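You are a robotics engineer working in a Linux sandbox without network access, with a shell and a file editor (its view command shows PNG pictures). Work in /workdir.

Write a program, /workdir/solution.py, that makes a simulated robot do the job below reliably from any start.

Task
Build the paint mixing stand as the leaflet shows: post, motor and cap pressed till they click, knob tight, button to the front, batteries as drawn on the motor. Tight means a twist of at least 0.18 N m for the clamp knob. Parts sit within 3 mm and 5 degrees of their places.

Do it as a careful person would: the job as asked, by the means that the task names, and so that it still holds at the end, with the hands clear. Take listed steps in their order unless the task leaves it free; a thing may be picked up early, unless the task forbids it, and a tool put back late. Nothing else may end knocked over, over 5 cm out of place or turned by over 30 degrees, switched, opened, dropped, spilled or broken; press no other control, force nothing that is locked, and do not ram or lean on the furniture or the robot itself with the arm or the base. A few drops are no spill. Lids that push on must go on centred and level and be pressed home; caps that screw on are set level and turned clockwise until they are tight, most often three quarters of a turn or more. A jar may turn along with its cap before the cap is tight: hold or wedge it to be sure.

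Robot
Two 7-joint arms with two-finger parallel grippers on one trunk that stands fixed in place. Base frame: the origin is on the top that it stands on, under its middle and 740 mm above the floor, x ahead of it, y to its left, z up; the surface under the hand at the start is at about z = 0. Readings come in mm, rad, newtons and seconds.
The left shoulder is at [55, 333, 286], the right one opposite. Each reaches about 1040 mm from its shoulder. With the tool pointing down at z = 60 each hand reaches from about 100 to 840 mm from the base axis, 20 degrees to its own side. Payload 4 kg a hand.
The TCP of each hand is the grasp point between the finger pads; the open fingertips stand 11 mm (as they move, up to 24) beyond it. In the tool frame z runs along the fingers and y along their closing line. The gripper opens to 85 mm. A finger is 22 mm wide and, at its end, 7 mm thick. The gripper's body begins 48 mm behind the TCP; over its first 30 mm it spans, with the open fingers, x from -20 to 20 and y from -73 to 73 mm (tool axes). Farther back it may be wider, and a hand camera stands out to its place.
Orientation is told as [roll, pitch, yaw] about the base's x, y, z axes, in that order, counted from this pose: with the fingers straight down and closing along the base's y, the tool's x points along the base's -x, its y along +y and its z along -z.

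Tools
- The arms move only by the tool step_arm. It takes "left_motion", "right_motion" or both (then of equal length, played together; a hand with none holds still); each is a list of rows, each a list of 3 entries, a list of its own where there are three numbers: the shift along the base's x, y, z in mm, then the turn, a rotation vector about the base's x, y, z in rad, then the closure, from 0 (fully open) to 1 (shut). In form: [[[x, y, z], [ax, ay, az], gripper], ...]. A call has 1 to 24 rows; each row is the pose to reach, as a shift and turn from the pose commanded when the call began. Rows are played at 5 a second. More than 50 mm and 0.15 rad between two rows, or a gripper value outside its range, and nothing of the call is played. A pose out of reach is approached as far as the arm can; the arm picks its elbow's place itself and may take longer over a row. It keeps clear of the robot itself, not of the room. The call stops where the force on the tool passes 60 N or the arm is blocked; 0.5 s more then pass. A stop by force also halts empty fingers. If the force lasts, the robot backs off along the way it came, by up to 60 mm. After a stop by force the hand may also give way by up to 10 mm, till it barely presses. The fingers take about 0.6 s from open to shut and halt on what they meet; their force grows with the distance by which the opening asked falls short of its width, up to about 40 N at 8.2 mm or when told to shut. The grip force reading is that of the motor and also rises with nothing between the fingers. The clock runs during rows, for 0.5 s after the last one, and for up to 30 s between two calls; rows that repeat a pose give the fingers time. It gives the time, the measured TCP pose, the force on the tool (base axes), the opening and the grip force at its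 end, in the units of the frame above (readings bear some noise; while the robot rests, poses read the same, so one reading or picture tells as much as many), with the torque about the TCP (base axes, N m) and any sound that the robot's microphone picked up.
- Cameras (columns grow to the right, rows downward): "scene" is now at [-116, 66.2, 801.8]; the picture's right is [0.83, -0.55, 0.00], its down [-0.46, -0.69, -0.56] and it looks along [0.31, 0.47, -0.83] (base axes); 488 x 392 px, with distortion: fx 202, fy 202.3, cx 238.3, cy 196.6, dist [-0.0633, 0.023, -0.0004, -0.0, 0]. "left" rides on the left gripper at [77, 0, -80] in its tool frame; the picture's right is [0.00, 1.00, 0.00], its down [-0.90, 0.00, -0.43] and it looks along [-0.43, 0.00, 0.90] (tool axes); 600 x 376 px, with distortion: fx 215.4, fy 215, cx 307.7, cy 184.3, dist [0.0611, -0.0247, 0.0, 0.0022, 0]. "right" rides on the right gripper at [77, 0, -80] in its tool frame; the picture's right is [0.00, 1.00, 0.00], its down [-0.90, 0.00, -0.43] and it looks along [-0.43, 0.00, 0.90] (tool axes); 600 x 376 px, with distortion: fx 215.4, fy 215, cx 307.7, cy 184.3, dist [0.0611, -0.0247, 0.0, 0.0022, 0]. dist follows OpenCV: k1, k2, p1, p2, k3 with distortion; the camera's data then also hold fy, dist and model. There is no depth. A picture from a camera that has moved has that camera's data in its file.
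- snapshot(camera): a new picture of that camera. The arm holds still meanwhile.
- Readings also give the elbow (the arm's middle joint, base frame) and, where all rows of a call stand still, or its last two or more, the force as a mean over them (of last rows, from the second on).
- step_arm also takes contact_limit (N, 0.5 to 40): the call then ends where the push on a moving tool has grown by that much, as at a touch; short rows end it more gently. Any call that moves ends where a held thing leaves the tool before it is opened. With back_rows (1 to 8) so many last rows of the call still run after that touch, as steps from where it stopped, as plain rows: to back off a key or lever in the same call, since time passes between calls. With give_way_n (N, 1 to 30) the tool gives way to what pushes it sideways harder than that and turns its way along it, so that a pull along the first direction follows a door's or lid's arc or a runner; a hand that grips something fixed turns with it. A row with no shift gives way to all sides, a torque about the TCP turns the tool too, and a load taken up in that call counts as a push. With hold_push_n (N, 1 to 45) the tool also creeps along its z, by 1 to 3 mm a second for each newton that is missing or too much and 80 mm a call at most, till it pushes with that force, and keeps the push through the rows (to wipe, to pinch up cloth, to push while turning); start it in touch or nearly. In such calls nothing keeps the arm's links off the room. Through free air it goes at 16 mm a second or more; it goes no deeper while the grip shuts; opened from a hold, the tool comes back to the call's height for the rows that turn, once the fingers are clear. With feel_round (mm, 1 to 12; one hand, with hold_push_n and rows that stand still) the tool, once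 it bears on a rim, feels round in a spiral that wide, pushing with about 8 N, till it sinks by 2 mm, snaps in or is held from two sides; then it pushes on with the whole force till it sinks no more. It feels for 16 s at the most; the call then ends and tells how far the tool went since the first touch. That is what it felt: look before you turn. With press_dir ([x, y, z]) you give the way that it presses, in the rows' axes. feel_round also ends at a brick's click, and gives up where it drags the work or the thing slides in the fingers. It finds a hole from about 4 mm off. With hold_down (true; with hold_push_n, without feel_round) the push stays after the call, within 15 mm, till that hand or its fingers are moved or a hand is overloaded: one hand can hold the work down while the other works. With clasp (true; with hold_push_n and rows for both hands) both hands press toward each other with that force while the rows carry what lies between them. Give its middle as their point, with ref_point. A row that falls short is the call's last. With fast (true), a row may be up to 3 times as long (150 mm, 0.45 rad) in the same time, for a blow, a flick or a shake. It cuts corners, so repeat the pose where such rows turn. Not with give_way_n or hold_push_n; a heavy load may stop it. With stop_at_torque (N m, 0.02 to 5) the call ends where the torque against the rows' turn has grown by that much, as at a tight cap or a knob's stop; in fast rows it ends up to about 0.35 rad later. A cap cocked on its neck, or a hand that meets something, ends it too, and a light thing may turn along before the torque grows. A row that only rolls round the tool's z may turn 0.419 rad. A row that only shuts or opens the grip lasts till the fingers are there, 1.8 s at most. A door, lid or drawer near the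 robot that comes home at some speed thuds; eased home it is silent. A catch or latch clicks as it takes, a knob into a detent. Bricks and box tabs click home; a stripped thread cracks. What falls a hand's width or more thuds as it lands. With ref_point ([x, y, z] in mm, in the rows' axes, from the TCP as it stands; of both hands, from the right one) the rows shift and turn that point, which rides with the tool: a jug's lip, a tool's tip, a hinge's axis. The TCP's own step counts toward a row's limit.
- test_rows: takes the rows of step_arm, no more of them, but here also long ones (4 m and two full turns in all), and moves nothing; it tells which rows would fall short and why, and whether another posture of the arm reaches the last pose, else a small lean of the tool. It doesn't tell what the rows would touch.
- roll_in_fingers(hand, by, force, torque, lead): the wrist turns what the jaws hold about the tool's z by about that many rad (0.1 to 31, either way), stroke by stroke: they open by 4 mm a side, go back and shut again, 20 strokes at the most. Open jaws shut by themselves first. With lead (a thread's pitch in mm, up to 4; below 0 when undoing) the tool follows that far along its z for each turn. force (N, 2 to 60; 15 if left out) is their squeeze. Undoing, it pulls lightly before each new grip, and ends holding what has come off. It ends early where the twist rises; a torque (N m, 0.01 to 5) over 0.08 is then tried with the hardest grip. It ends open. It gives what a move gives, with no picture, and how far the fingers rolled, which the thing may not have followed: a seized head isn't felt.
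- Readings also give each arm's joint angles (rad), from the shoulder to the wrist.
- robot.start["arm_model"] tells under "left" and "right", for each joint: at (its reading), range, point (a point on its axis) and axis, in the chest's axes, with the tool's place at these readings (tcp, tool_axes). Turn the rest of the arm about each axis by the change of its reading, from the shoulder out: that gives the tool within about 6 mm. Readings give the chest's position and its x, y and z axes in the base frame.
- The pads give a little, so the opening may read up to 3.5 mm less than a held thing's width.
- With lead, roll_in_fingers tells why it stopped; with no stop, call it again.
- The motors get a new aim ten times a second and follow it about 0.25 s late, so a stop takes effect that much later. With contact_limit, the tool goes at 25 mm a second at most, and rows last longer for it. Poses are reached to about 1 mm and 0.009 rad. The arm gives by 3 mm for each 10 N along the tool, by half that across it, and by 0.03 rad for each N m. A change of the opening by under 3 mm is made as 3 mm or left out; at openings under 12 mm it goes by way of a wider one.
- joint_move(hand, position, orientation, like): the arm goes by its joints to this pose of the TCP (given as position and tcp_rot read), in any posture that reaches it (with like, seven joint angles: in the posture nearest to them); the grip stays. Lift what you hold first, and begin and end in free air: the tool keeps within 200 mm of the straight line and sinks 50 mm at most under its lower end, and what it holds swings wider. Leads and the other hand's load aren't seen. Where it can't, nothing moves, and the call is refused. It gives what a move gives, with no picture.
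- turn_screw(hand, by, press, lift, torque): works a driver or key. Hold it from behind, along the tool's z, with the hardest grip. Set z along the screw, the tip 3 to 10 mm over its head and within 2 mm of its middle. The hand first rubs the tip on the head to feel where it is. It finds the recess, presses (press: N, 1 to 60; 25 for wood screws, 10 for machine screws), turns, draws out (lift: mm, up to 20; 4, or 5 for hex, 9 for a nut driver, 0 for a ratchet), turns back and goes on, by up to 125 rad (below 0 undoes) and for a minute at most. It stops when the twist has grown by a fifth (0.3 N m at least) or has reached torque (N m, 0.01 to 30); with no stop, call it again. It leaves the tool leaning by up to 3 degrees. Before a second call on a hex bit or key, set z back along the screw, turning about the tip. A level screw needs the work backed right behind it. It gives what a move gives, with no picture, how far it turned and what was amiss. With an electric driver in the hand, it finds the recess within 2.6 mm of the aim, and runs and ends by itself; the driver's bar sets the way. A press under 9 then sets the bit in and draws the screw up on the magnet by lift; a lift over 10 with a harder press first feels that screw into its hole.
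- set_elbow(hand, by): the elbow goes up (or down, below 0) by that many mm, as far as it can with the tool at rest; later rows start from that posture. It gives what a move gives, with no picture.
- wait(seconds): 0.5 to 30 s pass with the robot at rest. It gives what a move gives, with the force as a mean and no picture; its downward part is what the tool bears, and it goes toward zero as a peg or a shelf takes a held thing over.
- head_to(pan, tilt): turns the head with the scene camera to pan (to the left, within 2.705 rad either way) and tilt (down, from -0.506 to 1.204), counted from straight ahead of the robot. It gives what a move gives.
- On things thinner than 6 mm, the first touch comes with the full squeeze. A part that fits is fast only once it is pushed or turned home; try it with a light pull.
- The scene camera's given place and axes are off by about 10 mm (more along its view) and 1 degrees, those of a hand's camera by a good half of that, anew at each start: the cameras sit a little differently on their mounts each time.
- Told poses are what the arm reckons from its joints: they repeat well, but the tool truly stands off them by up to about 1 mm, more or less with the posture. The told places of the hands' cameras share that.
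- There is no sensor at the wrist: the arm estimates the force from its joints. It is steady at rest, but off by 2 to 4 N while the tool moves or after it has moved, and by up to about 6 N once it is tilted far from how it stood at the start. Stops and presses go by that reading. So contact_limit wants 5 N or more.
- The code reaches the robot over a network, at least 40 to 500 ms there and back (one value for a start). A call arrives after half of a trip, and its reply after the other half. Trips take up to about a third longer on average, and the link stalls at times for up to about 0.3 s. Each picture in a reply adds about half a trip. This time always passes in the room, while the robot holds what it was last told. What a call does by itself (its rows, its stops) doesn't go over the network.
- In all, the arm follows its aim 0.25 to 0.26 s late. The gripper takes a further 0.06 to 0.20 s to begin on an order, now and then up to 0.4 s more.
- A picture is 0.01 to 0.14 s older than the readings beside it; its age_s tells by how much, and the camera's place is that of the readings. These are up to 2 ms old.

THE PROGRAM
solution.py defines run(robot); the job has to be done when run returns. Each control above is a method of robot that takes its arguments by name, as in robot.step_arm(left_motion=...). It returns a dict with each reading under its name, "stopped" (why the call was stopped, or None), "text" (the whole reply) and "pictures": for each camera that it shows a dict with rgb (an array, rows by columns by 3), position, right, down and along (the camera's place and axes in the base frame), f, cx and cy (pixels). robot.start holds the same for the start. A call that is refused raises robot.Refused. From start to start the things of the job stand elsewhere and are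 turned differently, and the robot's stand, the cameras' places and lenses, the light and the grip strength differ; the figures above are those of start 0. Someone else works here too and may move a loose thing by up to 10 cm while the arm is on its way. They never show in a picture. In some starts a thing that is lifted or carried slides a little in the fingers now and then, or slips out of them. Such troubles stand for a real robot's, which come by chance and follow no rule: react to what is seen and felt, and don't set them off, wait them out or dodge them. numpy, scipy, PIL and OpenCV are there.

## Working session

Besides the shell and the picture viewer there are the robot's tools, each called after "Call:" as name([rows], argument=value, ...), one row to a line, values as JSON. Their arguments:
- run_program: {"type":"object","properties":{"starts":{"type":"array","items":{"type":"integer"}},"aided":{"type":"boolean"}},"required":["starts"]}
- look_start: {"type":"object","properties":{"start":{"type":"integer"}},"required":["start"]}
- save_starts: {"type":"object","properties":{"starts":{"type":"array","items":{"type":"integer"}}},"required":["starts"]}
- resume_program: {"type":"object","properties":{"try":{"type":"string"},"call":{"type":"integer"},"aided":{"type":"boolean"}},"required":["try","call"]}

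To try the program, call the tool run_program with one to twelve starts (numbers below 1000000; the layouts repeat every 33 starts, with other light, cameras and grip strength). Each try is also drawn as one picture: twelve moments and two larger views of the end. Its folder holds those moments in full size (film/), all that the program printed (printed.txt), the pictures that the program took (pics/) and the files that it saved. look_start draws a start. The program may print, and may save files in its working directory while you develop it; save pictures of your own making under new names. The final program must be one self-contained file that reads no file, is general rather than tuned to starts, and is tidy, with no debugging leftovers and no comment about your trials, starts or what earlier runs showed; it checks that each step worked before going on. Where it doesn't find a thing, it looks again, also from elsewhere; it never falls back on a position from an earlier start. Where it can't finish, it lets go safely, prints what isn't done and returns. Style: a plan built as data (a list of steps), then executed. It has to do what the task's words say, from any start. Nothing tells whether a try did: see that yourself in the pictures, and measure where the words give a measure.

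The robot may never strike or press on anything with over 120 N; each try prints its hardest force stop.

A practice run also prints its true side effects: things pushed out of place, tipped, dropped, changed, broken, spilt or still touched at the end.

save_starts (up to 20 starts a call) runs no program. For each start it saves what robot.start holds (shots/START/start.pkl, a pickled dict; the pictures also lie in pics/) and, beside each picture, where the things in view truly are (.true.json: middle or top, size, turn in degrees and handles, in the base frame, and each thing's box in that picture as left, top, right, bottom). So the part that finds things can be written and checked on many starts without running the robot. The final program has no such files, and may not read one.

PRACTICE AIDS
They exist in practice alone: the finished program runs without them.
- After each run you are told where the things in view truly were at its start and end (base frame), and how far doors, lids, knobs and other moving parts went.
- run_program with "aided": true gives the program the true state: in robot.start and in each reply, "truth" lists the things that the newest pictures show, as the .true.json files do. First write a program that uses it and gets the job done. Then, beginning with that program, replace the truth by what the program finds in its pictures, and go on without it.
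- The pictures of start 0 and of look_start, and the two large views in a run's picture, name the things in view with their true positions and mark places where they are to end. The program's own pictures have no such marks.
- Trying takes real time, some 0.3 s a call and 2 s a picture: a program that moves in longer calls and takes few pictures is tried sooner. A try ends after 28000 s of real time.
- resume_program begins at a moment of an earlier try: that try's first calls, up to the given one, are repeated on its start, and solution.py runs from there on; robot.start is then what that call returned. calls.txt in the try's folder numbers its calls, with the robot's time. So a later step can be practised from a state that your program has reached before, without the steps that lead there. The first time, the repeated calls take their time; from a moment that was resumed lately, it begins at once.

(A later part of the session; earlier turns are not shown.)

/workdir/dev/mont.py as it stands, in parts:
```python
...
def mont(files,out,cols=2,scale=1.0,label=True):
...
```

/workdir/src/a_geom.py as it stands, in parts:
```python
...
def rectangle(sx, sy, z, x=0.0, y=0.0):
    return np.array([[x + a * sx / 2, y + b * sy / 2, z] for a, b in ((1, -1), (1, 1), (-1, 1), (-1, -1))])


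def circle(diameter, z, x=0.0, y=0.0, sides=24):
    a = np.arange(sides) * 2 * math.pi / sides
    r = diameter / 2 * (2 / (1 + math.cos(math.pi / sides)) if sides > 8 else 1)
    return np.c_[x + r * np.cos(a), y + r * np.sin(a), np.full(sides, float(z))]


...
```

```bash
cd /workdir && cat dev/xlib2.py dev/e3.py dev/off.py dev/sh.py dev/mont.py; head -80 dev/list.txt
```

```text
import pickle
np.set_printoptions(suppress=True,linewidth=200,precision=2)
def tipz(w): return 11+math.sqrt(57.49**2-(37-(85.4-w)/2)**2)-44
class Ex:
    def __init__(s,robot):
        s.r=robot; s.last=robot.start; s.shots=[]
        s.g={h:(0. if s.last[h+'_width']>84 else 1.) for h in('left','right')}
        m=robot.start.get('arm_model') or ARM_MODEL
        chest=pose((0,0.1,285.8))
        s.ch={h:Chain(m[h],chest) for h in('left','right')}
    def T(s,h): return pose(s.last[h+'_position'],Rotation.from_euler('xyz',s.last[h+'_tcp_rot']).as_matrix()@TOOL_DOWN)
    def q(s,h): return np.array(s.last[h+'_joint angles'])
    def show(s,h,tag=''):
        l=s.last
        extra=[t for t in l['text'].split('\n') if not t.startswith(('time','left','right','chest','head','truth'))]
        print(tag,'t',l['time'],h,l[h+'_position'],np.round(np.degrees(l[h+'_tcp_rot']),1),'F',l[h+'_ft_force'],'T',l[h+'_ft_torque'],'w',l[h+'_width'],l[h+'_finger_force'],'q',s.q(h),extra)
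    def step(s,h,rows,**kw):
        s.last=s.r.step_arm(**{h+'_motion':[[[float(a) for a in d],[float(a) for a in w],float(s.g[h])] for d,w in rows]},**kw); return s.last
    def go(s,h,G,step=45,ang=0.14,**kw):
        for it in range(6):
            T=s.T(h);d=G[:3,3]-T[:3,3];w=rotation_between(T,G)
            n=max(1,int(np.ceil(max(np.linalg.norm(d)/step,np.linalg.norm(w)/ang))))
            s.step(h,[(d*k/n,w*k/n) for k in range(1,min(n,24)+1)],**kw)
            if s.last['stopped']: s.show(h,'STOP')
            if n<=24 or s.last['stopped']: break
    def fine(s,h,G,n=3):
        for i in range(n):
            s.go(h,G)
            if gap(s.T(h),G)[0]<0.3 and gap(s.T(h),G)[1]<0.15: break
    def rel(s,h,d,**kw): s.go(h,shift(*d)@s.T(h),**kw)
    def grip(s,h,w):
        s.g[h]=float(np.clip(1-w/85,0,1)); s.step(h,[(np.zeros(3),np.zeros(3))]*2)
    def jm(s,h,G):
        q,ok=s.ch[h].postures(G[None]);q=np.clip(q[0],-3,3)
        try:
            s.last=s.r.joint_move(hand=h,position=[float(a) for a in G[:3,3]],orientation=[float(a) for a in Rotation.from_matrix(G[:3,:3]@TOOL_DOWN).as_euler('xyz')],like=[float(a) for a in q])
            s.show(h,f'jm like {q}')
        except s.r.Refused as e: print('REFUSED',h,G[:3,3],q,e); return False
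        return True
    def snap(s,h,tag='',held=None):
        r=s.r.snapshot(camera=h); d=dict(r['pictures'][h]); d['tag']=tag; d['hand']=h
        d['tools']={k:s.T(k) for k in('left','right')}; d['widths']={k:s.last[k+'_width'] for k in('left','right')}
        if h!='scene': T=s.T(h); d['tcp'],d['R']=T[:3,3],T[:3,:3]; d['width']=s.last[h+'_width']
        d['truth']=r.get('truth'); d['held']=held
        s.shots.append(d); return d
    def truth(s,*names):
        r=s.r.snapshot(camera='scene')
        for t in r.get('truth') or []:
            if t['name'] in names: print('   TRUE',t)
    def save(s): pickle.dump(s.shots,open('shots.pkl','wb'))
ARM_MODEL={'left': {'at': [-0.12933, 0.24487, -0.66026, 1.49226, 0.14992, 1.45944, 2.60735], 'range': [[-3.05433, 3.05433], [-2.19911, 2.19911], [-3.05433, 3.05433], [0.03491, 2.53073], [-3.05433, 3.05433], [-2.04204, 2.04204], [-3.05433, 3.05433]], 'point': [[60.0, 330.0, -128.3], [59.3, 335.3, 0.0], [109.0, 348.2, 204.1], [156.5, 349.3, 409.2], [331.6, 238.5, 386.2], [422.1, 184.8, 374.1], [421.5, 184.9, 206.6]], 'axis': [[0.0, 0.0, -1.0], [-0.1289, 0.9917, 0.0], [0.2403, 0.0312, 0.9702], [0.4883, 0.8599, -0.1487], [0.8552, -0.5054, -0.1147], [0.5088, 0.8609, -0.0002], [-0.0032, 0.0017, -1.0]], 'slides': [False, False, False, False, False, False, False], 'tcp': [421.0, 185.2, 64.6], 'tool_axes': [[-1.0, -0.0005, 0.0032], [-0.0005, 1.0, 0.0017], [-0.0032, 0.0017, -1.0]]}, 'right': {'at': [-0.14294, 0.33231, -0.7758, 1.55701, 0.23632, 1.35036, 2.48448], 'range': [[-3.05433, 3.05433], [-2.19911, 2.19911], [-3.05433, 3.05433], [0.03491, 2.53073], [-3.05433, 3.05433], [-2.04204, 2.04204], [-3.05433, 3.05433]], 'point': [[60.0, -330.0, -128.3], [59.2, -335.3, 0.0], [126.2, -351.4, 198.9], [190.6, -356.1, 399.2], [348.0, -226.7,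 354.9], [429.7, -163.4, 331.6], [429.4, -163.4, 164.1]], 'axis': [[0.0, 0.0, 1.0], [0.1425, 0.9898, 0.0], [-0.3229, 0.0465, -0.9453], [-0.5535, 0.8009, 0.2284], [-0.7721, -0.5963, 0.2198], [-0.6112, 0.7915, 0.0001], [0.001, 0.0007, 1.0]], 'slides': [False, False, False, False, False, False, False], 'tcp': [429.3, -163.5, 22.1], 'tool_axes': [[-1.0, -0.0005, 0.001], [-0.0005, 1.0, -0.0007], [-0.001, -0.0007, -1.0]]}}
def run(robot):
    x=Ex(robot)
    try: main(x)
    finally: x.save()
def main(x):
    L,R='left','right'
    # accuracy
    G=tool_pose((300,200,330),90)
    x.jm(L,G)
    T0=x.T(L)
    def rep(tag): T=x.T(L); print(tag,T[:3,3]-T0[:3,3],rotation_between(T0,T)*1000)
    o=np.zeros(3)
    for k in range(12): x.step(L,[(np.array([.25,0,0]),o)]); rep(f'x {.25*(k+1)}')
    for k in range(8): x.step(L,[(np.array([-.25,0,0]),o)]); rep(f'x {3-.25*(k+1)}')
    for k in range(10): x.step(L,[(o,np.array([.002,0,0]))]); rep(f'rx {2*(k+1)}')
    x.step(L,[(np.array([-1,0,0]),np.array([-.02,0,0]))]); rep('zero')
    for k in range(6):
        x.step(L,[(np.array([0,0,20]),np.array([0,0,0.1])),(np.array([.3,0.3,0]),np.array([0,.002,0]))]); rep(f'updown xy {.3*(k+1)} ry {2*(k+1)}')
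    for k in range(6):
        x.step(L,[(np.array([.3,0.3,-10]),o)]); rep(f'down xy {1.8+.3*(k+1)}')
    x.jm(L,tool_pose((300,350,400),90))
    C=np.array([330,0,370.])
    O=turn(Y,-20)@tool_pose((0,0,0),-90,100); O[:3,3]=C-O[:3,:3]@[77,0,-80]
    assert x.jm(R,O)
    for yaw,z in((-90,-45),(180,-45),(90,-45),(135,-45),(180,-120)):
        x.jm(L,tool_pose(C+[0,215,z-20],yaw)); x.snap(R,f'gripper {yaw}')
    x.jm(L,tool_pose(C+[0,215,-65],-90))
    for w in(42,14):
        x.grip(L,w); x.snap(R,f'gripper w{w}')
    def demo(name,G,opening,ask,drop,views=((-90,0),(180,0),(-90,-60))):
        x.grip(L,opening)
        x.jm(L,shift(z=380-G[2,3])@G); x.go(L,shift(z=30)@G); x.fine(L,shift(z=30)@G); x.fine(L,G)
        x.snap(L,name+' before')
        x.grip(L,ask); x.show(L,name+' grip'); x.snap(L,name+' gripped')
        x.rel(L,(0,0,20),step=10); x.show(L,name+' lifted'); x.go(L,shift(z=380-G[2,3])@G); x.snap(L,name+' held')
        for yaw,pitch in views:
            P=tool_pose((0,0,0),yaw,pitch); P[:3,3]=C+[0,75,5]-P[:3,2]*drop
            x.go(L,shift(0,130,60)@P); x.go(L,P); x.show(L,name); x.snap(R,f'{name} {yaw} {pitch}')
        x.go(L,shift(0,130,60)@P); x.go(L,shift(z=380-G[2,3])@G); x.go(L,shift(z=30)@G); x.fine(L,shift(z=30)@G)
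        x.go(L,shift(z=0.3)@G,contact_limit=10); x.grip(L,opening); x.go(L,shift(z=380-G[2,3])@G)
    demo('cap',tool_pose((232.6,-60.3,10+tipz(26)),-140),60,0,34)
    demo('bat',tool_pose((212.2,9.5,30+tipz(14)),180),40,0,50)
    demo('knob',tool_pose((313,354.1,7+tipz(28)),-98.5-60),45,0,30,views=((-90,0),(-90,-60),(-90,-85)))
    demo('post',tool_pose((389.2,273.4,111+tipz(14)),-64.2-90),45,0,135,views=((-90,-10),(-135,-10),(-90,-60)))
    x.truth('square post','clamp knob','battery cap','red-tipped battery')
import sys,pickle,glob,json,time
sys.path[:0]=['dev']
from mont import mont
for f in sorted(glob.glob('/workdir/src/[a-y]_*.py')):
    exec(compile(open(f).read(),f,'exec'))
np.set_printoptions(suppress=True,linewidth=200,precision=2)
def baviews(name):
    S=pickle.load(open(name,'rb'));V=[]
    for s in S:
        v=View(s,pose(s['pc'],s['Rc']),s['hand'],pose(s['tcp'],s['R']),s.get('width',85.1));v.tag=s['tag']
        g=s['rgb'].max(2);m=np.zeros(g.shape,np.uint8);m[215:]=g[215:]<60
        m=cv2.morphologyEx(m,cv2.MORPH_CLOSE,np.ones((15,15)));v.blocked=cv2.dilate(m,np.ones((7,7)))>0
        V.append(v)
    return V
def draw(view,items,k=4,pad=15,box=None,gain=1.4,lines=True,size=None):
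    pts=[];
    for shape,T in items:
        m=mark_edges(view,shape,T,2,spacing=2.5)
        if m is not None:
            uv=view.project(apply(T,m.points))[0];pts.append((uv,match(m,uv,0.8)[1]))
    if not pts and box is None: return np.zeros((10,10,3),np.uint8)
    if box is None:
        a=np.concatenate([p[0] for p in pts]);box=[*np.maximum(a.min(0)-pad,0).astype(int),*(a.max(0)+pad).astype(int)]
    im=view.rgb[box[1]:box[3],box[0]:box[2],::-1]
    if size: k=min(size/im.shape[0],size/im.shape[1])
    im=np.clip(255*(im/255.)**(1/gain),0,255).astype(np.uint8)
    im=cv2.resize(im,None,fx=k,fy=k,interpolation=cv2.INTER_CUBIC)
    if lines:
      for uv,t in pts:
        for p,q in zip((uv-box[:2]+0.5)*k-0.5,t): cv2.circle(im,(int(p[0]*16),int(p[1]*16)),14,(0,255,255) if q>0.4 else (0,0,255),-1,cv2.LINE_AA,4)
    im=np.ascontiguousarray(im[::-1,::-1]);cv2.putText(im,getattr(view,'tag',''),(2,12),0,0.4,(255,255,255),1)
    return im
def fitdims(build,dims,free,T,views,sigma,reaches=(5,3,2,2),vs=0.25,per_view=None):
    """joint fit of dims, pose and small per-view shifts. per_view: list of base poses for each view"""
    dims=dict(dims);nf=len(free);nv=len(views)
    x=np.zeros(nf+6+3*nv);sc=np.r_[[5]*nf,sigma[:3],np.radians(sigma[3:]),[vs]*(3*nv)];d0=dict(dims)
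    def dd(x): return {**d0,**{k:d0[k]+x[i] for i,k in enumerate(free)}}
    def TT(x,j): return shift(*x[nf+6+3*j:nf+9+3*j])@(per_view[j] if per_view else np.eye(4))@T@nudge(x[nf:nf+6])
    for reach in reaches:
        sh=build(**dd(x));M=[mark_edges(v,sh,TT(x,j),reach) for j,v in enumerate(views)]
        dE=[(build(**dd(x+np.eye(len(x))[i]*1e-3)).ends-sh.ends)/1e-3 for i in range(nf)];xl=x.copy()
        for spread in np.geomspace(0.7*reach,0.3*reach,5):
            H=np.diag(1/sc**2);g=-x/sc**2;sup=cnt=0
            for j,(v,m) in enumerate(zip(views,M)):
                if m is None: continue
                def f(x):
                    E=sh.ends[m.edge]+sum((x[i]-xl[i])*dE[i][m.edge] for i in range(nf))
                    return v.pixels(apply(inverse(v.camera)@TT(x,j),E[:,0]+m.along[:,None]*(E[:,1]-E[:,0])))
                uv=f(x);off,tr=match(m,uv,spread);J=np.zeros((len(uv),len(x)))
                for i in list(range(nf+6))+[nf+6+3*j+k for k in range(3)]:
                    d=np.zeros(len(x));d[i]=1e-4;J[:,i]=np.einsum('ij,ij->i',f(x+d)-uv,m.normal)/1e-4
                w=m.weight*tr/0.25;H+=J.T@(J*w[:,None]);g+=J.T@(w*off);sup+=m.weight@match(m,uv,0.8)[1];cnt+=m.weight.sum()
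            x=x+np.linalg.solve(H,g)
    s=np.sqrt(np.diag(np.linalg.inv(H)))
    print(' '.join(f'{k}={dd(x)[k]:.2f}({s[i]:.2f})' for i,k in enumerate(free)),'support %.2f'%(sup/cnt))
    P=T@nudge(x[nf:nf+6]);print('  pose',P[:3,3],'yaw %.2f lean %.2f'%(heading(P),lean(P)))
    return dd(x),P,[TT(x,j) for j in range(nv)]
import sys,pickle,cv2,numpy as np
sys.path.insert(0,'dev')
from mont import mont
# usage: sh.py run idx,idx,... cols scale [rot] [crop x0,y0,x1,y1]
S=pickle.load(open(sys.argv[1]+'/shots.pkl','rb'))
idx=[int(i) for i in sys.argv[2].split(',')] if sys.argv[2]!='all' else range(len(S))
ims=[]
for i in idx:
    im=np.ascontiguousarray(S[i]['rgb'][:,:,::-1])
    if len(sys.argv)>6:
        a=list(map(int,sys.argv[6].split(',')));im=im[a[1]:a[3],a[0]:a[2]]
    if len(sys.argv)>5 and sys.argv[5]=='1': im=im[::-1,::-1]
    im=cv2.resize(im,None,fx=float(sys.argv[4]),fy=float(sys.argv[4]),interpolation=cv2.INTER_CUBIC)
    cv2.putText(im,f"{i} {S[i]['tag']}",(3,14),0,0.5,(0,255,255),1)
    ims.append(im)
mont(ims,'dev/m.png',int(sys.argv[3]))
import sys,cv2,numpy as np
def mont(files,out,cols=2,scale=1.0,label=True):
    ims=[cv2.imread(f) if isinstance(f,str) else f for f in files]
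    ims=[cv2.resize(i,None,fx=scale,fy=scale,interpolation=cv2.INTER_CUBIC if scale>1 else cv2.INTER_AREA) for i in ims]
    h=max(i.shape[0] for i in ims);w=max(i.shape[1] for i in ims)
    rows=(len(ims)+cols-1)//cols
    M=np.zeros((rows*h,cols*w,3),np.uint8)
    for k,i in enumerate(ims):
        r,c=divmod(k,cols);M[r*h:r*h+i.shape[0],c*w:c*w+i.shape[1]]=i
        if label and isinstance(files[k],str): cv2.putText(M,files[k][-28:],(c*w+3,r*h+12),0,0.4,(0,255,255),1)
    cv2.imwrite(out,M)
if __name__=='__main__':
    mont(sys.argv[4:],sys.argv[1],int(sys.argv[2]),float(sys.argv[3]))
0 [206.8, 781.2, 277.0] [376.2, 3.4, 295.9] [0.0, 0.0, 0.0] [0.0, 0.0, 0.0] [0.984, 0.976] [-0.0, 0.2, 285.8] [('scene', (392, 488), 202.0), ('right', (376, 600), 215.4), ('left', (376, 600), 215.4)]
1 [421.2, 185.0, 350.4] [429.3, -163.6, 307.9] [0.002, 0.004, 0.0] [0.0, 0.002, 0.0] [0.267, 1.079] [-0.0, 0.1, 285.8] [('scene', (392, 488), 235.0), ('right', (376, 600), 215.4), ('left', (376, 600), 215.4)]
2 [419.9, 187.0, 336.9] [430.2, -163.5, 328.1] [0.0, 0.002, 0.002] [0.0, 0.0, -0.002] [0.309, 1.201] [-0.1, 0.1, 285.8] [('scene', (392, 488), 227.4), ('right', (376, 600), 215.4), ('left', (376, 600), 215.4)]
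3 [497.6, 218.6, 284.0] [442.6, -124.8, 306.2] [0.0, 0.0, 0.0] [0.0, 0.0, -0.002] [0.12, 1.176] [0.0, -0.2, 285.6] [('scene', (392, 488), 249.9), ('right', (376, 600), 215.4), ('left', (376, 600), 215.4)]
4 [443.2, 443.4, 350.4] [376.5, 6.9, 356.4] [0.0, 0.0, 0.0] [0.005, -0.002, -0.002] [0.449, 1.014] [-0.0, 0.0, 285.9] [('scene', (392, 488), 269.8), ('right', (376, 600), 215.4), ('left', (376, 600), 215.4)]
5 [62.4, 676.6, 359.7] [375.9, 6.0, 300.6] [0.0, 0.0, 0.0] [0.002, 0.002, -0.002] [0.942, 1.007] [0.1, 0.0, 285.9] [('scene', (392, 488), 247.6), ('right', (376, 600), 215.4), ('left', (376, 600), 215.4)]
6 [499.8, 378.2, 326.5] [369.5, -72.9, 376.7] [0.0, -0.002, -0.002] [0.002, 0.0, -0.006] [0.251, 1.201] [0.1, -0.1, 285.8] [('scene', (392, 488), 246.6), ('right', (376, 600), 215.4), ('left', (376, 600), 215.4)]
7 [494.5, 225.3, 287.8] [443.0, -123.7, 290.6] [0.0, 0.0, 0.002] [0.0, 0.0, 0.0] [0.148, 1.201] [0.0, -0.1, 285.9] [('scene', (392, 488), 217.6), ('right', (376, 600), 215.4), ('left', (376, 600), 215.4)]
8 [436.9, 608.3, 305.2] [374.7, 34.6, 364.3] [0.0, 0.002, 0.001] [0.002, 0.002, -0.002] [0.686, 0.991] [0.2, -0.2, 285.7] [('scene', (392, 488), 256.1), ('right', (376, 600), 215.4), ('left', (376, 600), 215.4)]
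9 [406.7, 214.5, 279.8] [490.8, -234.7, 304.9] [0.0, 0.0, 0.0] [0.002, -0.002, -0.005] [0.239, 1.161] [0.1, -0.1, 285.8] [('scene', (392, 488), 221.9), ('right', (376, 600), 215.4), ('left', (376, 600), 215.4)]
10 [494.3, 328.0, 296.8] [434.4, -151.8, 329.4] [-0.002, -0.002, 0.002] [0.0, -0.001, 0.0] [0.405, 1.201] [-0.2, 0.1, 285.8] [('scene', (392, 488), 221.0), ('right', (376, 600), 215.4), ('left', (376, 600), 215.4)]
11 [167.5, 662.9, 385.9] [375.6, 22.7, 345.3] [0.0, 0.0, 0.0] [0.0, 0.0, -0.002] [0.668, 1.045] [-0.1, 0.0, 285.9] [('scene', (392, 488), 249.2), ('right', (376, 600), 215.4), ('left', (376, 600), 215.4)]
12 [396.7, 232.6, 356.6] [446.1, -109.1, 299.5] [0.0, 0.0, 0.0] [-0.003, 0.0, -0.001] [0.414, 1.159] [0.0, -0.1, 285.9] [('scene', (392, 488), 260.9), ('right', (376, 600), 215.4), ('left', (376, 600), 215.4)]
13 [427.3, 169.9, 286.2] [488.9, -237.3, 322.9] [0.0, 0.0, -0.002] [0.0, -0.002, -0.002] [0.349, 1.117] [-0.1, -0.0, 285.7] [('scene', (392, 488), 213.3), ('right', (376, 600), 215.4), ('left', (376, 600), 215.4)]
14 [425.8, 338.1, 355.5] [449.1, -97.8, 316.2] [0.0, -0.002, -0.001] [0.0, 0.0, 0.0] [0.237, 1.047] [0.0, 0.1, 285.7] [('scene', (392, 488), 250.8), ('right', (376, 600), 215.4), ('left', (376, 600), 215.4)]
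15 [491.3, 357.5, 354.1] [455.1, -63.2, 281.0] [0.004, 0.0, -0.002] [0.0, 0.0, 0.0] [0.272, 1.136] [0.0, -0.1, 285.7] [('scene', (392, 488), 199.8), ('right', (376, 600), 215.4), ('left', (376, 600), 215.4)]
16 [410.2, 208.0, 298.4] [501.1, -209.4, 293.7] [0.002, -0.002, -0.002] [0.0, 0.0, 0.0] [-0.031, 1.201] [0.1, -0.0, 285.9] [('scene', (392, 488), 234.5), ('right', (376, 600), 215.4), ('left', (376, 600), 215.4)]
17 [392.7, 480.5, 352.3] [453.5, 76.3, 332.2] [0.0, 0.0, 0.0] [0.004, -0.002, 0.002] [0.693, 1.138] [0.1, 0.1, 285.7] [('scene', (392, 488), 243.0), ('right', (376, 600), 215.4), ('left', (376, 600), 215.4)]
18 [207.9, 781.4, 288.1] [373.6, 47.8, 255.9] [0.0, 0.0, -0.002] [0.0, 0.0, -0.002] [0.901, 0.981] [-0.1, 0.1, 285.7] [('scene', (392, 488), 215.0), ('right', (376, 600), 215.4), ('left', (376, 600), 215.4)]
19 [420.8, 185.6, 370.3] [433.3, -153.8, 298.8] [0.0, 0.001, 0.0] [0.0, 0.0, 0.0] [0.408, 1.052] [0.0, 0.0, 285.9] [('scene', (392, 488), 236.4), ('right', (376, 600), 215.4), ('left', (376, 600), 215.4)]
20 [488.7, 561.7, 311.3] [368.9, 73.2, 344.7] [0.0, 0.0, 0.0] [0.002, 0.0, -0.001] [0.791, 0.995] [-0.0, 0.0, 285.9] [('scene', (392, 488), 267.2), ('right', (376, 600), 215.4), ('left', (376, 600), 215.4)]
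21 [520.3, 332.7, 278.1] [436.8, -143.9, 293.2] [0.002, -0.002, -0.002] [0.002, -0.002, 0.0] [0.033, 1.145] [0.0, 0.1, 285.8] [('scene', (392, 488), 200.2), ('right', (376, 600), 215.4), ('left', (376, 600), 215.4)]
22 [389.9, 243.4, 376.5] [359.0, -113.5, 357.8] [0.002, 0.002, 0.0] [0.0, 0.0, -0.002] [0.066, 1.147] [0.2, 0.3, 286.0] [('scene', (392, 488), 271.6), ('right', (376, 600), 215.4), ('left', (376, 600), 215.4)]
23 [411.6, 205.7, 305.3] [424.5, -177.1, 343.5] [0.002, 0.0, 0.002] [0.0, 0.0, 0.0] [0.115, 1.197] [-0.1, 0.1, 286.0] [('scene', (392, 488), 271.3), ('right', (376, 600), 215.4), ('left', (376, 600), 215.4)]
24 [469.3, 274.1, 318.5] [367.9, -76.3, 339.7] [-0.002, 0.0, -0.002] [0.0, 0.0, 0.0] [0.353, 1.016] [-0.1, 0.1, 285.7] [('scene', (392, 488), 265.8), ('right', (376, 600), 215.4), ('left', (376, 600), 215.4)]
25 [451.2, 302.7, 306.4] [369.3, -70.5, 349.0] [0.004, -0.002, 0.0] [0.0, 0.002, -0.003] [0.19, 1.154] [-0.2, -0.0, 285.7] [('scene', (392, 488), 243.1), ('right', (376, 600), 215.4), ('left', (376, 600), 215.4)]
26 [409.3, 209.0, 355.2] [353.6, -128.9, 377.0] [-0.002, 0.0, 0.0] [-0.002, 0.0, 0.002] [0.185, 1.136] [0.2, -0.1, 285.8] [('scene', (392, 488), 207.4), ('right', (376, 600), 215.4), ('left', (376, 600), 215.4)]
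27 [458.5, 427.8, 372.1] [375.9, 2.8, 325.9] [0.0, 0.0, 0.0] [0.0, 0.002, -0.002] [0.709, 1.105] [0.1, 0.2, 285.7] [('scene', (392, 488), 199.3), ('right', (376, 600), 215.4), ('left', (376, 600), 215.4)]
28 [476.1, 262.6, 289.3] [434.7, -148.8, 333.7] [0.002, 0.0, 0.0] [0.0, 0.0, 0.0] [0.237, 1.014] [-0.2, -0.1, 285.7] [('scene', (392, 488), 247.8), ('right', (376, 600), 215.4), ('left', (376, 600), 215.4)]
29 [414.7, 198.2, 370.5] [431.8, -157.9, 318.2] [0.0, 0.0, 0.0] [0.0, 0.0, -0.002] [0.075, 1.152] [-0.0, -0.2, 285.8] [('scene', (392, 488), 257.6), ('right', (376, 600), 215.4), ('left', (376, 600), 215.4)]
30 [415.5, 196.6, 320.1] [447.6, -103.4, 323.8] [0.0, 0.0, 0.0] [-0.002, 0.002, 0.0] [0.131, 1.168] [0.1, -0.1, 285.7] [('scene', (392, 488), 227.7), ('right', (376, 600), 215.4), ('left', (376, 600), 215.4)]
31 [169.1, 662.4, 378.3] [370.1, 68.0, 373.3] [0.0, 0.0, 0.0] [0.002, 0.0, 0.0] [0.81, 1.134] [-0.0, 0.1, 285.7] [('scene', (392, 488), 219.4), ('right', (376, 600), 215.4), ('left', (376, 600), 215.4)]
32 [406.8, 633.0, 325.2] [375.5, 23.6, 331.8] [0.0, 0.0, 0.0] [0.001, -0.001, 0.0] [0.621, 1.136] [0.0, 0.1, 285.9] [('scene', (392, 488), 211.8), ('right', (376, 600), 215.4), ('left', (376, 600), 215.4)]
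green mixing beaker 33
    0 [149.0, 617.0, 39.0] [59.0, 58.0, 78.0] 14.0 0 [0.0, 78.0] {}
    1 [119.0, -166.0, 39.0] [59.0, 58.0, 78.0] -75.0 0 [0.0, 78.0] {}
    2 [188.0, -34.0, 39.0] [59.0, 58.0, 78.0] -20.0 0 [0.0, 78.0] {}
    3 [245.0, -24.0, 39.0] [59.0, 58.0, 78.0] -10.0 0 [0.0, 78.0] {}
    4 [92.0, 137.0, 39.0] [59.0, 58.0, 78.0] 30.0 0 [0.0, 78.0] {}
    5 [181.0, 312.0, 39.0] [59.0, 58.0, 78.0] 70.0 0 [0.0, 78.0] {}
    6 [402.0, 132.0, 39.0] [59.0, 58.0, 78.0] -5.0 0 [0.0, 78.0] {}
    7 [121.0, -37.0, 39.0] [59.0, 58.0, 78.0] -116.0 0 [0.0, 78.0] {}
    8 [410.0, 264.0, 39.0] [59.0, 58.0, 78.0] 77.0 0 [0.0, 78.0] {}
    9 [398.0, 14.0, 39.0] [59.0, 58.0, 78.0] 6.0 0 [0.0, 78.0] {}
    10 [412.0, 134.0, 39.0] [59.0, 58.0, 78.0] -134.0 0 [0.0, 78.0] {}
    11 [171.0, 318.0, 39.0] [59.0, 58.0, 78.0] -107.0 0 [0.0, 78.0] {}
    12 [369.0, -16.0, 39.0] [59.0, 58.0, 78.0] 163.0 0 [0.0, 78.0] {}
    13 [104.0, -79.0, 39.0] [59.0, 58.0, 78.0] 2.0 0 [0.0, 78.0] {}
    14 [157.0, 62.0, 39.0] [59.0, 58.0, 78.0] 171.0 0 [0.0, 78.0] {}
    15 [143.0, -2.0, 39.0] [59.0, 58.0, 78.0] 120.0 0 [0.0, 78.0] {}
    16 [109.0, -175.0, 39.0] [59.0, 58.0, 78.0] -30.0 0 [0.0, 78.0] {}
    17 [14.0, 152.0, 39.0] [59.0, 58.0, 78.0] -30.0 0 [0.0, 78.0] {}
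    18 [186.0, 271.0, 39.0] [59.0, 58.0, 78.0] 157.0 0 [0.0, 78.0] {}
    19 [117.0, 52.0, 39.0] [59.0, 58.0, 78.0] 165.0 0 [0.0, 78.0] {}
    20 [402.0, 406.0, 39.0] [59.0, 58.0, 78.0] -90.0 0 [0.0, 78.0] {}
    21 [160.0, 37.0, 39.0] [59.0, 58.0, 78.0] -59.0 0 [0.0, 78.0] {}
    22 [400.0, 130.0, 39.0] [59.0, 58.0, 78.0] 86.0 0 [0.0, 78.0] {}
    23 [44.0, -100.0, 39.0] [59.0, 58.0, 78.0] 83.0 0 [0.0, 78.0] {}
    24 [158.0, -35.0, 39.0] [59.0, 58.0, 78.0] -139.0 0 [0.0, 78.0] {}
    25 [216.0, -38.0, 39.0] [59.0, 58.0, 78.0] 25.0 0 [0.0, 78.0] {}
    26 [227.0, -40.0, 39.0] [59.0, 58.0, 78.0] -8.0 0 [0.0, 78.0] {}
    27 [417.0, 17.0, 39.0] [59.0, 58.0, 78.0] -99.0 0 [0.0, 78.0] {}
    28 [132.0, 43.0, 39.0] [59.0, 58.0, 78.0] 169.0 0 [0.0, 78.0] {}
    29 [391.0, -19.0, 39.0] [59.0, 58.0, 78.0] 86.0 0 [0.0, 78.0] {}
    30 [133.0, 27.0, 39.0] [59.0, 58.0, 78.0] 140.0 0 [0.0, 78.0] {}
    31 [180.0, 267.0, 39.0] [59.0, 58.0, 78.0] -106.0 0 [0.0, 78.0] {}
    32 [51.0, 188.0, 39.0] [59.0, 58.0, 78.0] -27.0 0 [0.0, 78.0] {}
mixer arm 33
    0 [89.0, 434.0, 10.0] [141.0, 42.0, 20.0] -165.0 0 [0.0, 20.0] {}
    1 [168.0, 220.0, 10.0] [141.0, 42.0, 20.0] 103.0 0 [0.0, 20.0] {}
    2 [160.0, 193.0, 10.0] [141.0, 42.0, 20.0] 100.0 0 [0.0, 20.0] {}
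    3 [136.0, 48.0, 10.0] [141.0, 42.0, 20.0] 73.0 0 [0.0, 20.0] {}
    4 [188.0, 209.0, 10.0] [141.0, 42.0, 20.0] -88.0 0 [0.0, 20.0] {}
    5 [116.0, 620.0, 10.0] [141.0, 42.0, 20.0] 150.0 0 [0.0, 20.0] {}
    6 [69.0, 167.0, 10.0] [141.0, 42.0, 20.0] 56.0 0 [0.0, 20.0] {}
    7 [121.0, 132.0, 10.0] [141.0, 42.0, 20.0] -146.0 0 [0.0, 20.0] {}
    8 [22.0, 488.0, 10.0] [141.0, 42.0, 20.0] -9.0 0 [0.0, 20.0] {}
    9 [56.0, 198.0, 10.0] [141.0, 42.0, 20.0] -76.0 0 [0.0, 20.0] {}
    10 [63.0, 233.0, 10.0] [141.0, 42.0, 20.0] 1.0 0 [0.0, 20.0] {}
    11 [123.0, 501.0, 10.0] [141.0, 42.0, 20.0] -112.0 0 [0.0, 20.0] {}
```

View /workdir/start0/pics/000_scene.png

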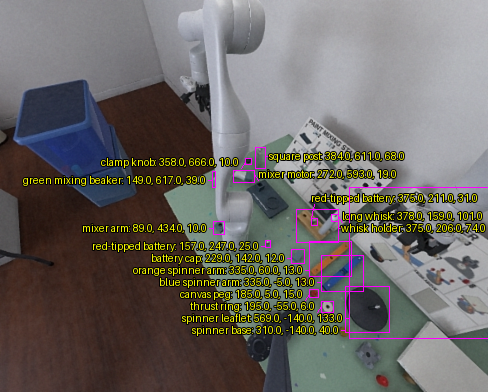

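```bash
cd /workdir && ls runs/*/ shots/1 shots/1/pics; cat dev/list.py dev/f1.py dev/f2.py; python3 -c "
import json
d=json.load(open('shots/4/pics/'+sorted(__import__('os').listdir('shots/4/pics'))[0])); print(d)
import glob
for f in glob.glob('shots/4/**/*scene.true.json',recursive=True): print(open(f).read()[:5000])
"
```

```text
runs/003_start1/:
calls.txt
film
film.png
pics
printed.txt
shots.pkl
solution.py

runs/004_start1/:
calls.txt
film
film.png
pics
printed.txt
shots.pkl
solution.py

runs/005_start1/:
calls.txt
film
film.png
pics
printed.txt
shots.pkl
solution.py

runs/006_start1/:
calls.txt
film
film.png
pics
printed.txt
shots.pkl
solution.py

shots/1:
pics
start.pkl

shots/1/pics:
000_left.json
000_left.png
000_left.true.json
000_right.json
000_right.png
000_right.true.json
000_scene.json
000_scene.png
000_scene.true.json
import json,pickle,collections
import numpy as np
T=collections.defaultdict(list)
for s in range(33):
    d=pickle.load(open(f'shots/{s}/start.pkl','rb'))
    seen={}
    for c in ('scene','left','right'):
        for t in json.load(open(f'shots/{s}/pics/000_{c}.true.json'))['things']:
            seen[(t['name'],tuple(t['centre']))]=t
    for (n,c),t in seen.items(): T[n].append((s,t['centre'],t['size'],t['yaw'],t['tilt'],t['foot_top_z'],{k:v for k,v in t.items() if k not in('name','centre','size','yaw','tilt','foot_top_z','box')}))
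    print(s,d['left_position'],d['right_position'],d['left_tcp_rot'],d['right_tcp_rot'],d['head pan, tilt'],d['chest position'],[ (c,p['rgb'].shape[:2],p['f']) for c,p in d['pictures'].items()])
for n,l in T.items():
    print(n,len(l))
    if 'spinner' in n or n in('canvas peg','thrust ring'): l=l[:4]
    for x in l: print('   ',*x)
exec(open('dev/off.py').read())
V=baviews('dev/ba_004_start1.pkl')
def base(L,W,z0,z1,sx,so,si,sz,rx,ro,ri,rz,c):
    s=Shape().loft([rectangle(L-2*c,W-2*c,z0),rectangle(L,W,z0+c),rectangle(L,W,z1-c),rectangle(L-2*c,W-2*c,z1)],'dark')
    s.loft([rectangle(so,so,z1,sx),rectangle(so,so,sz,sx),rectangle(si,si,sz,sx),rectangle(si,si,z1,sx)],'dark',False,False)
    s.loft([circle(ro,z1,rx),circle(ro,rz,rx),circle(ri,rz,rx),circle(ri,z1,rx)],'dark',False,False)
    return s
d=dict(L=180,W=110,z0=4,z1=18,sx=-60,so=32,si=21,sz=48,rx=40,ro=60,ri=52,rz=28,c=1.0)
vs=[V[i] for i in(0,1,2,3,4,5,6,9,10)]
d,P,Ts=fitdims(base,d,[k for k in d if k!='c'],shift(295,124)@turn(Z,-90),vs,[2,2,.01,.01,.01,1],reaches=(8,6,4,3,2,2))
ims=[draw(v,[(base(**d),T)],size=620) for v,T in list(zip(vs,Ts))[:5]]
def arm(L,W,h,sx,si,rx,ro,ri,rz):
    s=Shape().loft([rectangle(L,W,0),rectangle(L,W,h)],'slate').outline(rectangle(si,si,h,sx),Z)
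    s.loft([circle(ro,h,rx),circle(ro,rz,rx),circle(ri,rz,rx)],'slate',False,True).outline(circle(ri,rz,rx),Z)
    return s
d=dict(L=141,W=42,h=14,sx=-50,si=15,rx=50,ro=26.5,ri=17.5,rz=20)
vs=[V[i] for i in(8,3,7,9,10,11,1)]
d,P,Ts=fitdims(arm,d,list(d),shift(168,220)@turn(Z,103),vs,[2,2,.01,.01,.01,1])
ims+=[draw(v,[(arm(**d),T)],size=620) for v,T in list(zip(vs,Ts))[:1]]
mont(ims,'dev/m.png',3)
exec(open('dev/off.py').read())
V=baviews('dev/ba_004_start1.pkl')
ims=[]
def run(build,d,fixed,T,idx,n=3,sig=[2,2,.01,.01,.01,1],**k):
    print(build.__name__);vs=[V[i] for i in idx]
    d,P,Ts=fitdims(build,d,[k for k in d if k not in fixed],T,vs,sig,**k)
    ims.extend([draw(v,[(build(**d),T)],size=310) for v,T in list(zip(vs,Ts))[:n]])
def post(w,f0,f1,fw,bw,b1,c,sd,top):
    return Shape().loft([rectangle(w,w,0),rectangle(w,w,f0),rectangle(fw,fw,f0),rectangle(fw,fw,f1),rectangle(bw,bw,f1),rectangle(bw,bw,b1-c),rectangle(bw-2*c,bw-2*c,b1)],'steel').loft([circle(sd,b1,sides=12),circle(sd,top,sides=12)],'steel',False)
run(post,dict(w=20,f0=109,f1=112,fw=32,bw=14,b1=125,c=1.5,sd=6,top=136),[],shift(389,273)@turn(Z,-64),(20,19,18,17,2,5,11,43),4)
def knob(d0,d1,z1,z2,d2,top):
    return Shape().loft([circle(d0,0,sides=6),circle(d0,z1,sides=6),circle(d1,z1,sides=6),circle(d1,z2,sides=6),circle(d2,top,sides=6)],'black')
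run(knob,dict(d0=24,d1=30,z1=4,z2=17,d2=27,top=19),[],shift(313,354)@turn(Z,-98),(21,22,17,13,12,19),2,sig=[2,2,.01,.01,.01,10])
def cap(L,W,h): return Shape().loft([rectangle(L,W,0),rectangle(L,W,h)],'slate')
run(cap,dict(L=42,W=26,h=24.5),[],shift(233,-60)@turn(Z,40),(24,23,25,26,28,29,32),2)
def bat(d,r,h): return Shape().loft([circle(d,0,sides=16),circle(d,r,sides=16),circle(d,h,sides=16)],['teal','red'])
run(bat,dict(d=14,r=35,h=49),[],shift(213,9),(28,29,0,1,6,27),3)
def beaker(d0,d1,h,di): return Shape().loft([circle(d0,0),circle(d1,h),circle(di,h),circle(d0-3,3)],'green',top=False,plain=(3,))
run(beaker,dict(d0=48,d1=58,h=78,di=55),[],shift(119,-166),(31,30,32),2,reaches=(8,5,3,2))
def holder(L,W,h,tx,td,tz,hd,hz,bx,bz,ex,ed):
    s=Shape().loft([rectangle(L,W,0),rectangle(L,W,h)],'wood').outline(circle(ed,h,ex),Z)
    s.loft([circle(td,h,tx),circle(td,tz,tx)],'pale',False).loft([circle(hd,tz,tx),circle(hd,hz,tx)],'white',False)
    return s.loft([circle(14,h,bx),circle(14,bz,bx)],'teal',False)
run(holder,dict(L=140,W=60,h=24,tx=48,td=28,tz=148,hd=23,hz=162,bx=-4,bz=56,ex=-44,ed=16),[],shift(379,-71)@turn(Z,-103),(36,34,35,33,5,4),4,reaches=(6,4,3,2))
mont(ims,'dev/m.png',6)
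{'position': [366.4, 443.1, 431.8], 'right': [-0.0022, 1.0, -0.001], 'down': [0.9022, 0.0025, 0.4313], 'along': [0.4313, 0.0001, -0.9022], 'f': 215.4, 'cx': 307.7, 'cy': 184.3, 'fy': 215.0, 'dist': [0.0611, -0.0247, 0.0, 0.0022, 0], 'model': 'radial', 'age_s': 0.04}
{"time_s": 0.0, "things": [{"name": "green mixing beaker", "centre": [92.0, 137.0, 39.0], "size": [59.0, 58.0, 78.0], "yaw": 30.0, "tilt": 0, "foot_top_z": [0.0, 78.0], "box": [217, 262, 240, 289]}, {"name": "mixer arm", "centre": [188.0, 209.0, 10.0], "size": [141.0, 42.0, 20.0], "yaw": -88.0, "tilt": 0, "foot_top_z": [0.0, 20.0], "box": [199, 227, 246, 257]}, {"name": "long whisk", "centre": [323.0, -40.0, 101.0], "size": [23.0, 23.0, 142.0], "yaw": -103.0, "tilt": 0, "foot_top_z": [30.0, 172.0], "box": [321, 211, 332, 221]}, {"name": "red-tipped battery", "centre": [146.0, 366.0, 25.0], "size": [14.0, 14.0, 50.0], "yaw": 104.0, "tilt": 0, "foot_top_z": [0.0, 50.0], "box": [169, 224, 175, 234]}, {"name": "red-tipped battery", "centre": [335.0, 11.0, 31.0], "size": [14.0, 14.0, 50.0], "yaw": -103.0, "tilt": 180, "foot_top_z": [6.0, 56.0], "box": [298, 220, 304, 228]}, {"name": "square post", "centre": [396.0, 365.0, 14.0], "size": [32.0, 32.0, 136.0], "yaw": -94.0, "tilt": 87, "foot_top_z": [-6.0, 34.0], "box": [195, 163, 228, 185]}, {"name": "clamp knob", "centre": [203.0, 321.0, 10.0], "size": [30.0, 30.0, 19.0], "yaw": -109.0, "tilt": 0, "foot_top_z": [0.0, 19.0], "box": [188, 217, 199, 228]}, {"name": "mixer motor", "centre": [204.0, 398.0, 51.0], "size": [42.0, 38.0, 102.0], "yaw": -127.0, "tilt": 0, "foot_top_z": [0.0, 102.0], "box": [162, 192, 180, 219]}, {"name": "battery cap", "centre": [247.0, -76.0, 12.0], "size": [42.0, 26.0, 24.0], "yaw": -77.0, "tilt": 0, "foot_top_z": [0.0, 25.0], "box": [308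, 256, 325, 271]}, {"name": "whisk holder", "centre": [334.0, 6.0, 74.0], "size": [140.0, 60.0, 148.0], "yaw": -103.0, "tilt": 0, "foot_top_z": [0.0, 148.0], "box": [277, 209, 331, 250]}, {"name": "orange spinner arm", "centre": [335.0, -140.0, 13.0], "size": [208.0, 24.0, 26.0], "yaw": 0.0, "tilt": 0, "foot_top_z": [0.0, 26.0], "box": [331, 219, 357, 281]}, {"name": "mixer leaflet", "centre": [575.0, 192.0, 133.0], "size": [420.0, 193.0, 265.0], "yaw": -92.0, "tilt": 0, "foot_top_z": [0.0, 265.0], "box": [213, 71, 343, 199]}, {"name": "blue spinner arm", "centre": [335.0, -205.0, 13.0], "size": [208.0, 24.0, 26.0], "yaw": 0.0, "tilt": 0, "foot_top_z": [0.0, 26.0], "box": [353, 226, 377, 290]}, {"name": "mixer stand base", "centre": [295.0, 225.0, 24.0], "size": [185.0, 112.0, 48.0], "yaw": -90.0, "tilt": 0, "foot_top_z": [0.0, 48.0], "box": [200, 188, 266, 238]}, {"name": "canvas peg", "centre": [185.0, -140.0, 15.0], "size": [24.0, 24.0, 29.0], "yaw": -90.0, "tilt": 0, "foot_top_z": [0.0, 29.0], "box": [326, 288, 337, 298]}, {"name": "canvas peg", "centre": [185.0, -195.0, 15.0], "size": [24.0, 24.0, 29.0], "yaw": -90.0, "tilt": 0, "foot_top_z": [0.0, 29.0], "box": [345, 296, 356, 307]}]}
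```

```bash
cd /workdir && cat > dev/maps.py <<'E'
import json,pickle,cv2,numpy as np,sys
sys.path.insert(0,'dev')
from mont import mont
def things(s):
    seen={}
    for c in ('scene','left','right'):
        for t in json.load(open(f'shots/{s}/pics/000_{c}.true.json'))['things']:
            seen[(t['name'],tuple(t['centre']))]=t
    return list(seen.values())
if __name__=='__main__':
  ims=[]
  for s in range(33):
    im=np.full((260,400,3),255,np.uint8);k=0.35
    P=lambda x,y:(int((780-y)*k),int((680-x)*k))
    for c,r in(((0,0),45),((60,330),46),((60,-330),46)): cv2.circle(im,P(*c),int(r*k),(150,150,150),-1)
    for t in things(s):
        n=t['name'];x,y,_=t['centre'];sx,sy,sz=t['size'];a=np.radians(t['yaw'])
        col={'green mixing beaker':(0,200,0),'mixer arm':(200,100,0),'square post':(0,0,255),'clamp knob':(0,0,0),'mixer motor':(0,140,255),'battery cap':(200,0,200),'red-tipped battery':(160,160,0),'mixer stand base':(60,60,60),'whisk holder':(0,120,160)}.get(n,(190,190,190))
        if 60<t['tilt']<120: sx=sz
        R=np.array([[np.cos(a),-np.sin(a)],[np.sin(a),np.cos(a)]])
        pts=np.array([P(*(R@[u*sx/2,v*sy/2]+[x,y])) for u,v in((1,1),(1,-1),(-1,-1),(-1,1))])
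        cv2.polylines(im,[pts],True,col,2 if col!=(190,190,190) else 1)
    cv2.putText(im,str(s),(3,18),0,0.7,(0,0,0),2);cv2.rectangle(im,(0,0),(399,259),(0,0,0),1)
    ims.append(im)
  mont(ims,'dev/m.png',5)
E
python3 dev/maps.py; grep -A34 -E "^(square post|mixer motor)" dev/list.txt | cut -c1-110
```

```text
square post 33
    0 [384.0, 611.0, 68.0] [32.0, 32.0, 136.0] -93.0 0 [0.0, 136.0] {}
    1 [389.0, 273.0, 68.0] [32.0, 32.0, 136.0] -64.0 0 [0.0, 136.0] {}
    2 [400.0, 345.0, 68.0] [32.0, 32.0, 136.0] -122.0 0 [0.0, 136.0] {}
    3 [452.0, 366.0, 68.0] [32.0, 32.0, 136.0] -90.0 0 [0.0, 136.0] {}
    4 [396.0, 365.0, 14.0] [32.0, 32.0, 136.0] -94.0 87 [-6.0, 34.0] {}
    5 [236.0, 661.0, 68.0] [32.0, 32.0, 136.0] -106.0 0 [0.0, 136.0] {}
    6 [355.0, 315.0, 14.0] [32.0, 32.0, 136.0] 103.0 87 [-6.0, 34.0] {}
    7 [413.0, 379.0, 13.0] [32.0, 32.0, 136.0] 115.0 86 [-7.0, 34.0] {}
    8 [420.0, 534.0, 68.0] [32.0, 32.0, 136.0] -89.0 0 [0.0, 136.0] {}
    9 [406.0, 255.0, 14.0] [32.0, 32.0, 136.0] -105.0 87 [-6.0, 34.0] {}
    10 [371.0, 345.0, 68.0] [32.0, 32.0, 136.0] -86.0 0 [0.0, 136.0] {}
    11 [384.0, 622.0, 68.0] [32.0, 32.0, 136.0] -102.0 0 [0.0, 136.0] {}
    12 [339.0, 381.0, 14.0] [32.0, 32.0, 136.0] 20.0 87 [-6.0, 34.0] {}
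    13 [506.0, 262.0, 68.0] [32.0, 32.0, 136.0] -90.0 0 [0.0, 136.0] {}
    14 [403.0, 349.0, 14.0] [32.0, 32.0, 136.0] 139.0 87 [-6.0, 34.0] {}
    15 [381.0, 441.0, 14.0] [32.0, 32.0, 136.0] 165.0 87 [-6.0, 34.0] {}
    16 [357.0, 383.0, 13.0] [32.0, 32.0, 136.0] 78.0 86 [-8.0, 34.0] {}
    17 [373.0, 565.0, 14.0] [32.0, 32.0, 136.0] 34.0 87 [-6.0, 34.0] {}
    18 [387.0, 620.0, 68.0] [32.0, 32.0, 136.0] -73.0 0 [0.0, 136.0] {}
    19 [388.0, 354.0, 14.0] [32.0, 32.0, 136.0] -137.0 87 [-6.0, 34.0] {}
    20 [456.0, 526.0, 68.0] [32.0, 32.0, 136.0] -71.0 0 [0.0, 136.0] {}
    21 [367.0, 364.0, 14.0] [32.0, 32.0, 136.0] 56.0 87 [-6.0, 34.0] {}
    22 [402.0, 283.0, 68.0] [32.0, 32.0, 136.0] -126.0 0 [0.0, 136.0] {}
    23 [345.0, 241.0, 68.0] [32.0, 32.0, 136.0] -70.0 0 [0.0, 136.0] {}
    24 [432.0, 385.0, 14.0] [32.0, 32.0, 136.0] -40.0 87 [-6.0, 34.0] {}
    25 [366.0, 380.0, 68.0] [32.0, 32.0, 136.0] -107.0 0 [0.0, 136.0] {}
    26 [386.0, 323.0, 14.0] [32.0, 32.0, 136.0] 115.0 87 [-6.0, 34.0] {}
    27 [425.0, 412.0, 14.0] [32.0, 32.0, 136.0] 86.0 87 [-6.0, 34.0] {}
    28 [375.0, 329.0, 68.0] [32.0, 32.0, 136.0] -94.0 0 [0.0, 136.0] {}
    29 [423.0, 294.0, 68.0] [32.0, 32.0, 136.0] -76.0 0 [0.0, 136.0] {}
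    30 [361.0, 308.0, 68.0] [32.0, 32.0, 136.0] -111.0 0 [0.0, 136.0] {}
    31 [382.0, 661.0, 14.0] [32.0, 32.0, 136.0] -98.0 87 [-6.0, 34.0] {}
    32 [401.0, 484.0, 68.0] [32.0, 32.0, 136.0] -90.0 0 [0.0, 136.0] {}
clamp knob 32
--
mixer motor 33
    0 [272.0, 593.0, 19.0] [42.0, 38.0, 102.0] 44.0 99 [-8.0, 45.0] {}
    1 [287.0, 283.0, 19.0] [42.0, 38.0, 102.0] -33.0 99 [-8.0, 45.0] {}
    2 [273.0, 275.0, 19.0] [42.0, 38.0, 102.0] 95.0 99 [-8.0, 45.0] {}
    3 [299.0, 283.0, 19.0] [42.0, 38.0, 102.0] -148.0 99 [-8.0, 45.0] {}
    4 [204.0, 398.0, 51.0] [42.0, 38.0, 102.0] -127.0 0 [0.0, 102.0] {}
    5 [163.0, 478.0, 51.0] [42.0, 38.0, 102.0] -118.0 0 [0.0, 102.0] {}
    6 [242.0, 277.0, 19.0] [42.0, 38.0, 102.0] -84.0 99 [-8.0, 45.0] {}
    7 [265.0, 281.0, 19.0] [42.0, 38.0, 102.0] -109.0 99 [-8.0, 45.0] {}
    8 [262.0, 467.0, 19.0] [42.0, 38.0, 102.0] -111.0 99 [-8.0, 45.0] {}
    9 [246.0, 276.0, 19.0] [42.0, 38.0, 102.0] 146.0 99 [-8.0, 45.0] {}
    10 [196.0, 303.0, 19.0] [42.0, 38.0, 102.0] -39.0 99 [-8.0, 45.0] {}
    11 [225.0, 578.0, 51.0] [42.0, 38.0, 102.0] -94.0 0 [0.0, 102.0] {}
    12 [134.0, 235.0, 51.0] [42.0, 38.0, 102.0] -61.0 0 [0.0, 102.0] {}
    13 [384.0, 261.0, 51.0] [42.0, 38.0, 102.0] -57.0 0 [0.0, 102.0] {}
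    14 [401.0, 187.0, 51.0] [42.0, 38.0, 102.0] -107.0 0 [0.0, 102.0] {}
    15 [296.0, 385.0, 19.0] [42.0, 38.0, 102.0] -126.0 99 [-8.0, 45.0] {}
    16 [251.0, 291.0, 19.0] [42.0, 38.0, 102.0] -151.0 99 [-8.0, 45.0] {}
    17 [393.0, 400.0, 51.0] [42.0, 38.0, 102.0] -84.0 0 [0.0, 102.0] {}
    18 [251.0, 574.0, 19.0] [42.0, 38.0, 102.0] -26.0 99 [-8.0, 45.0] {}
    19 [259.0, 260.0, 19.0] [42.0, 38.0, 102.0] 78.0 99 [-8.0, 45.0] {}
    20 [196.0, 463.0, 51.0] [42.0, 38.0, 102.0] -91.0 0 [0.0, 102.0] {}
    21 [241.0, 303.0, 19.0] [42.0, 38.0, 102.0] 78.0 99 [-8.0, 45.0] {}
    22 [244.0, 281.0, 51.0] [42.0, 38.0, 102.0] -85.0 0 [0.0, 102.0] {}
    23 [163.0, 280.0, 51.0] [42.0, 38.0, 102.0] -77.0 0 [0.0, 102.0] {}
    24 [337.0, 274.0, 19.0] [42.0, 38.0, 102.0] 24.0 99 [-8.0, 45.0] {}
    25 [274.0, 282.0, 19.0] [42.0, 38.0, 102.0] 63.0 99 [-8.0, 45.0] {}
    26 [204.0, 290.0, 51.0] [42.0, 38.0, 102.0] -115.0 0 [0.0, 102.0] {}
    27 [317.0, 429.0, 19.0] [42.0, 38.0, 102.0] -64.0 99 [-8.0, 45.0] {}
    28 [284.0, 297.0, 19.0] [42.0, 38.0, 102.0] -126.0 99 [-8.0, 45.0] {}
    29 [183.0, 296.0, 19.0] [42.0, 38.0, 102.0] 68.0 99 [-8.0, 45.0] {}
    30 [268.0, 269.0, 19.0] [42.0, 38.0, 102.0] -131.0 99 [-8.0, 45.0] {}
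    31 [274.0, 562.0, 51.0] [42.0, 38.0, 102.0] -91.0 0 [0.0, 102.0] {}
    32 [267.0, 479.0, 19.0] [42.0, 38.0, 102.0] 164.0 99 [-8.0, 45.0] {}
battery cap 33
```

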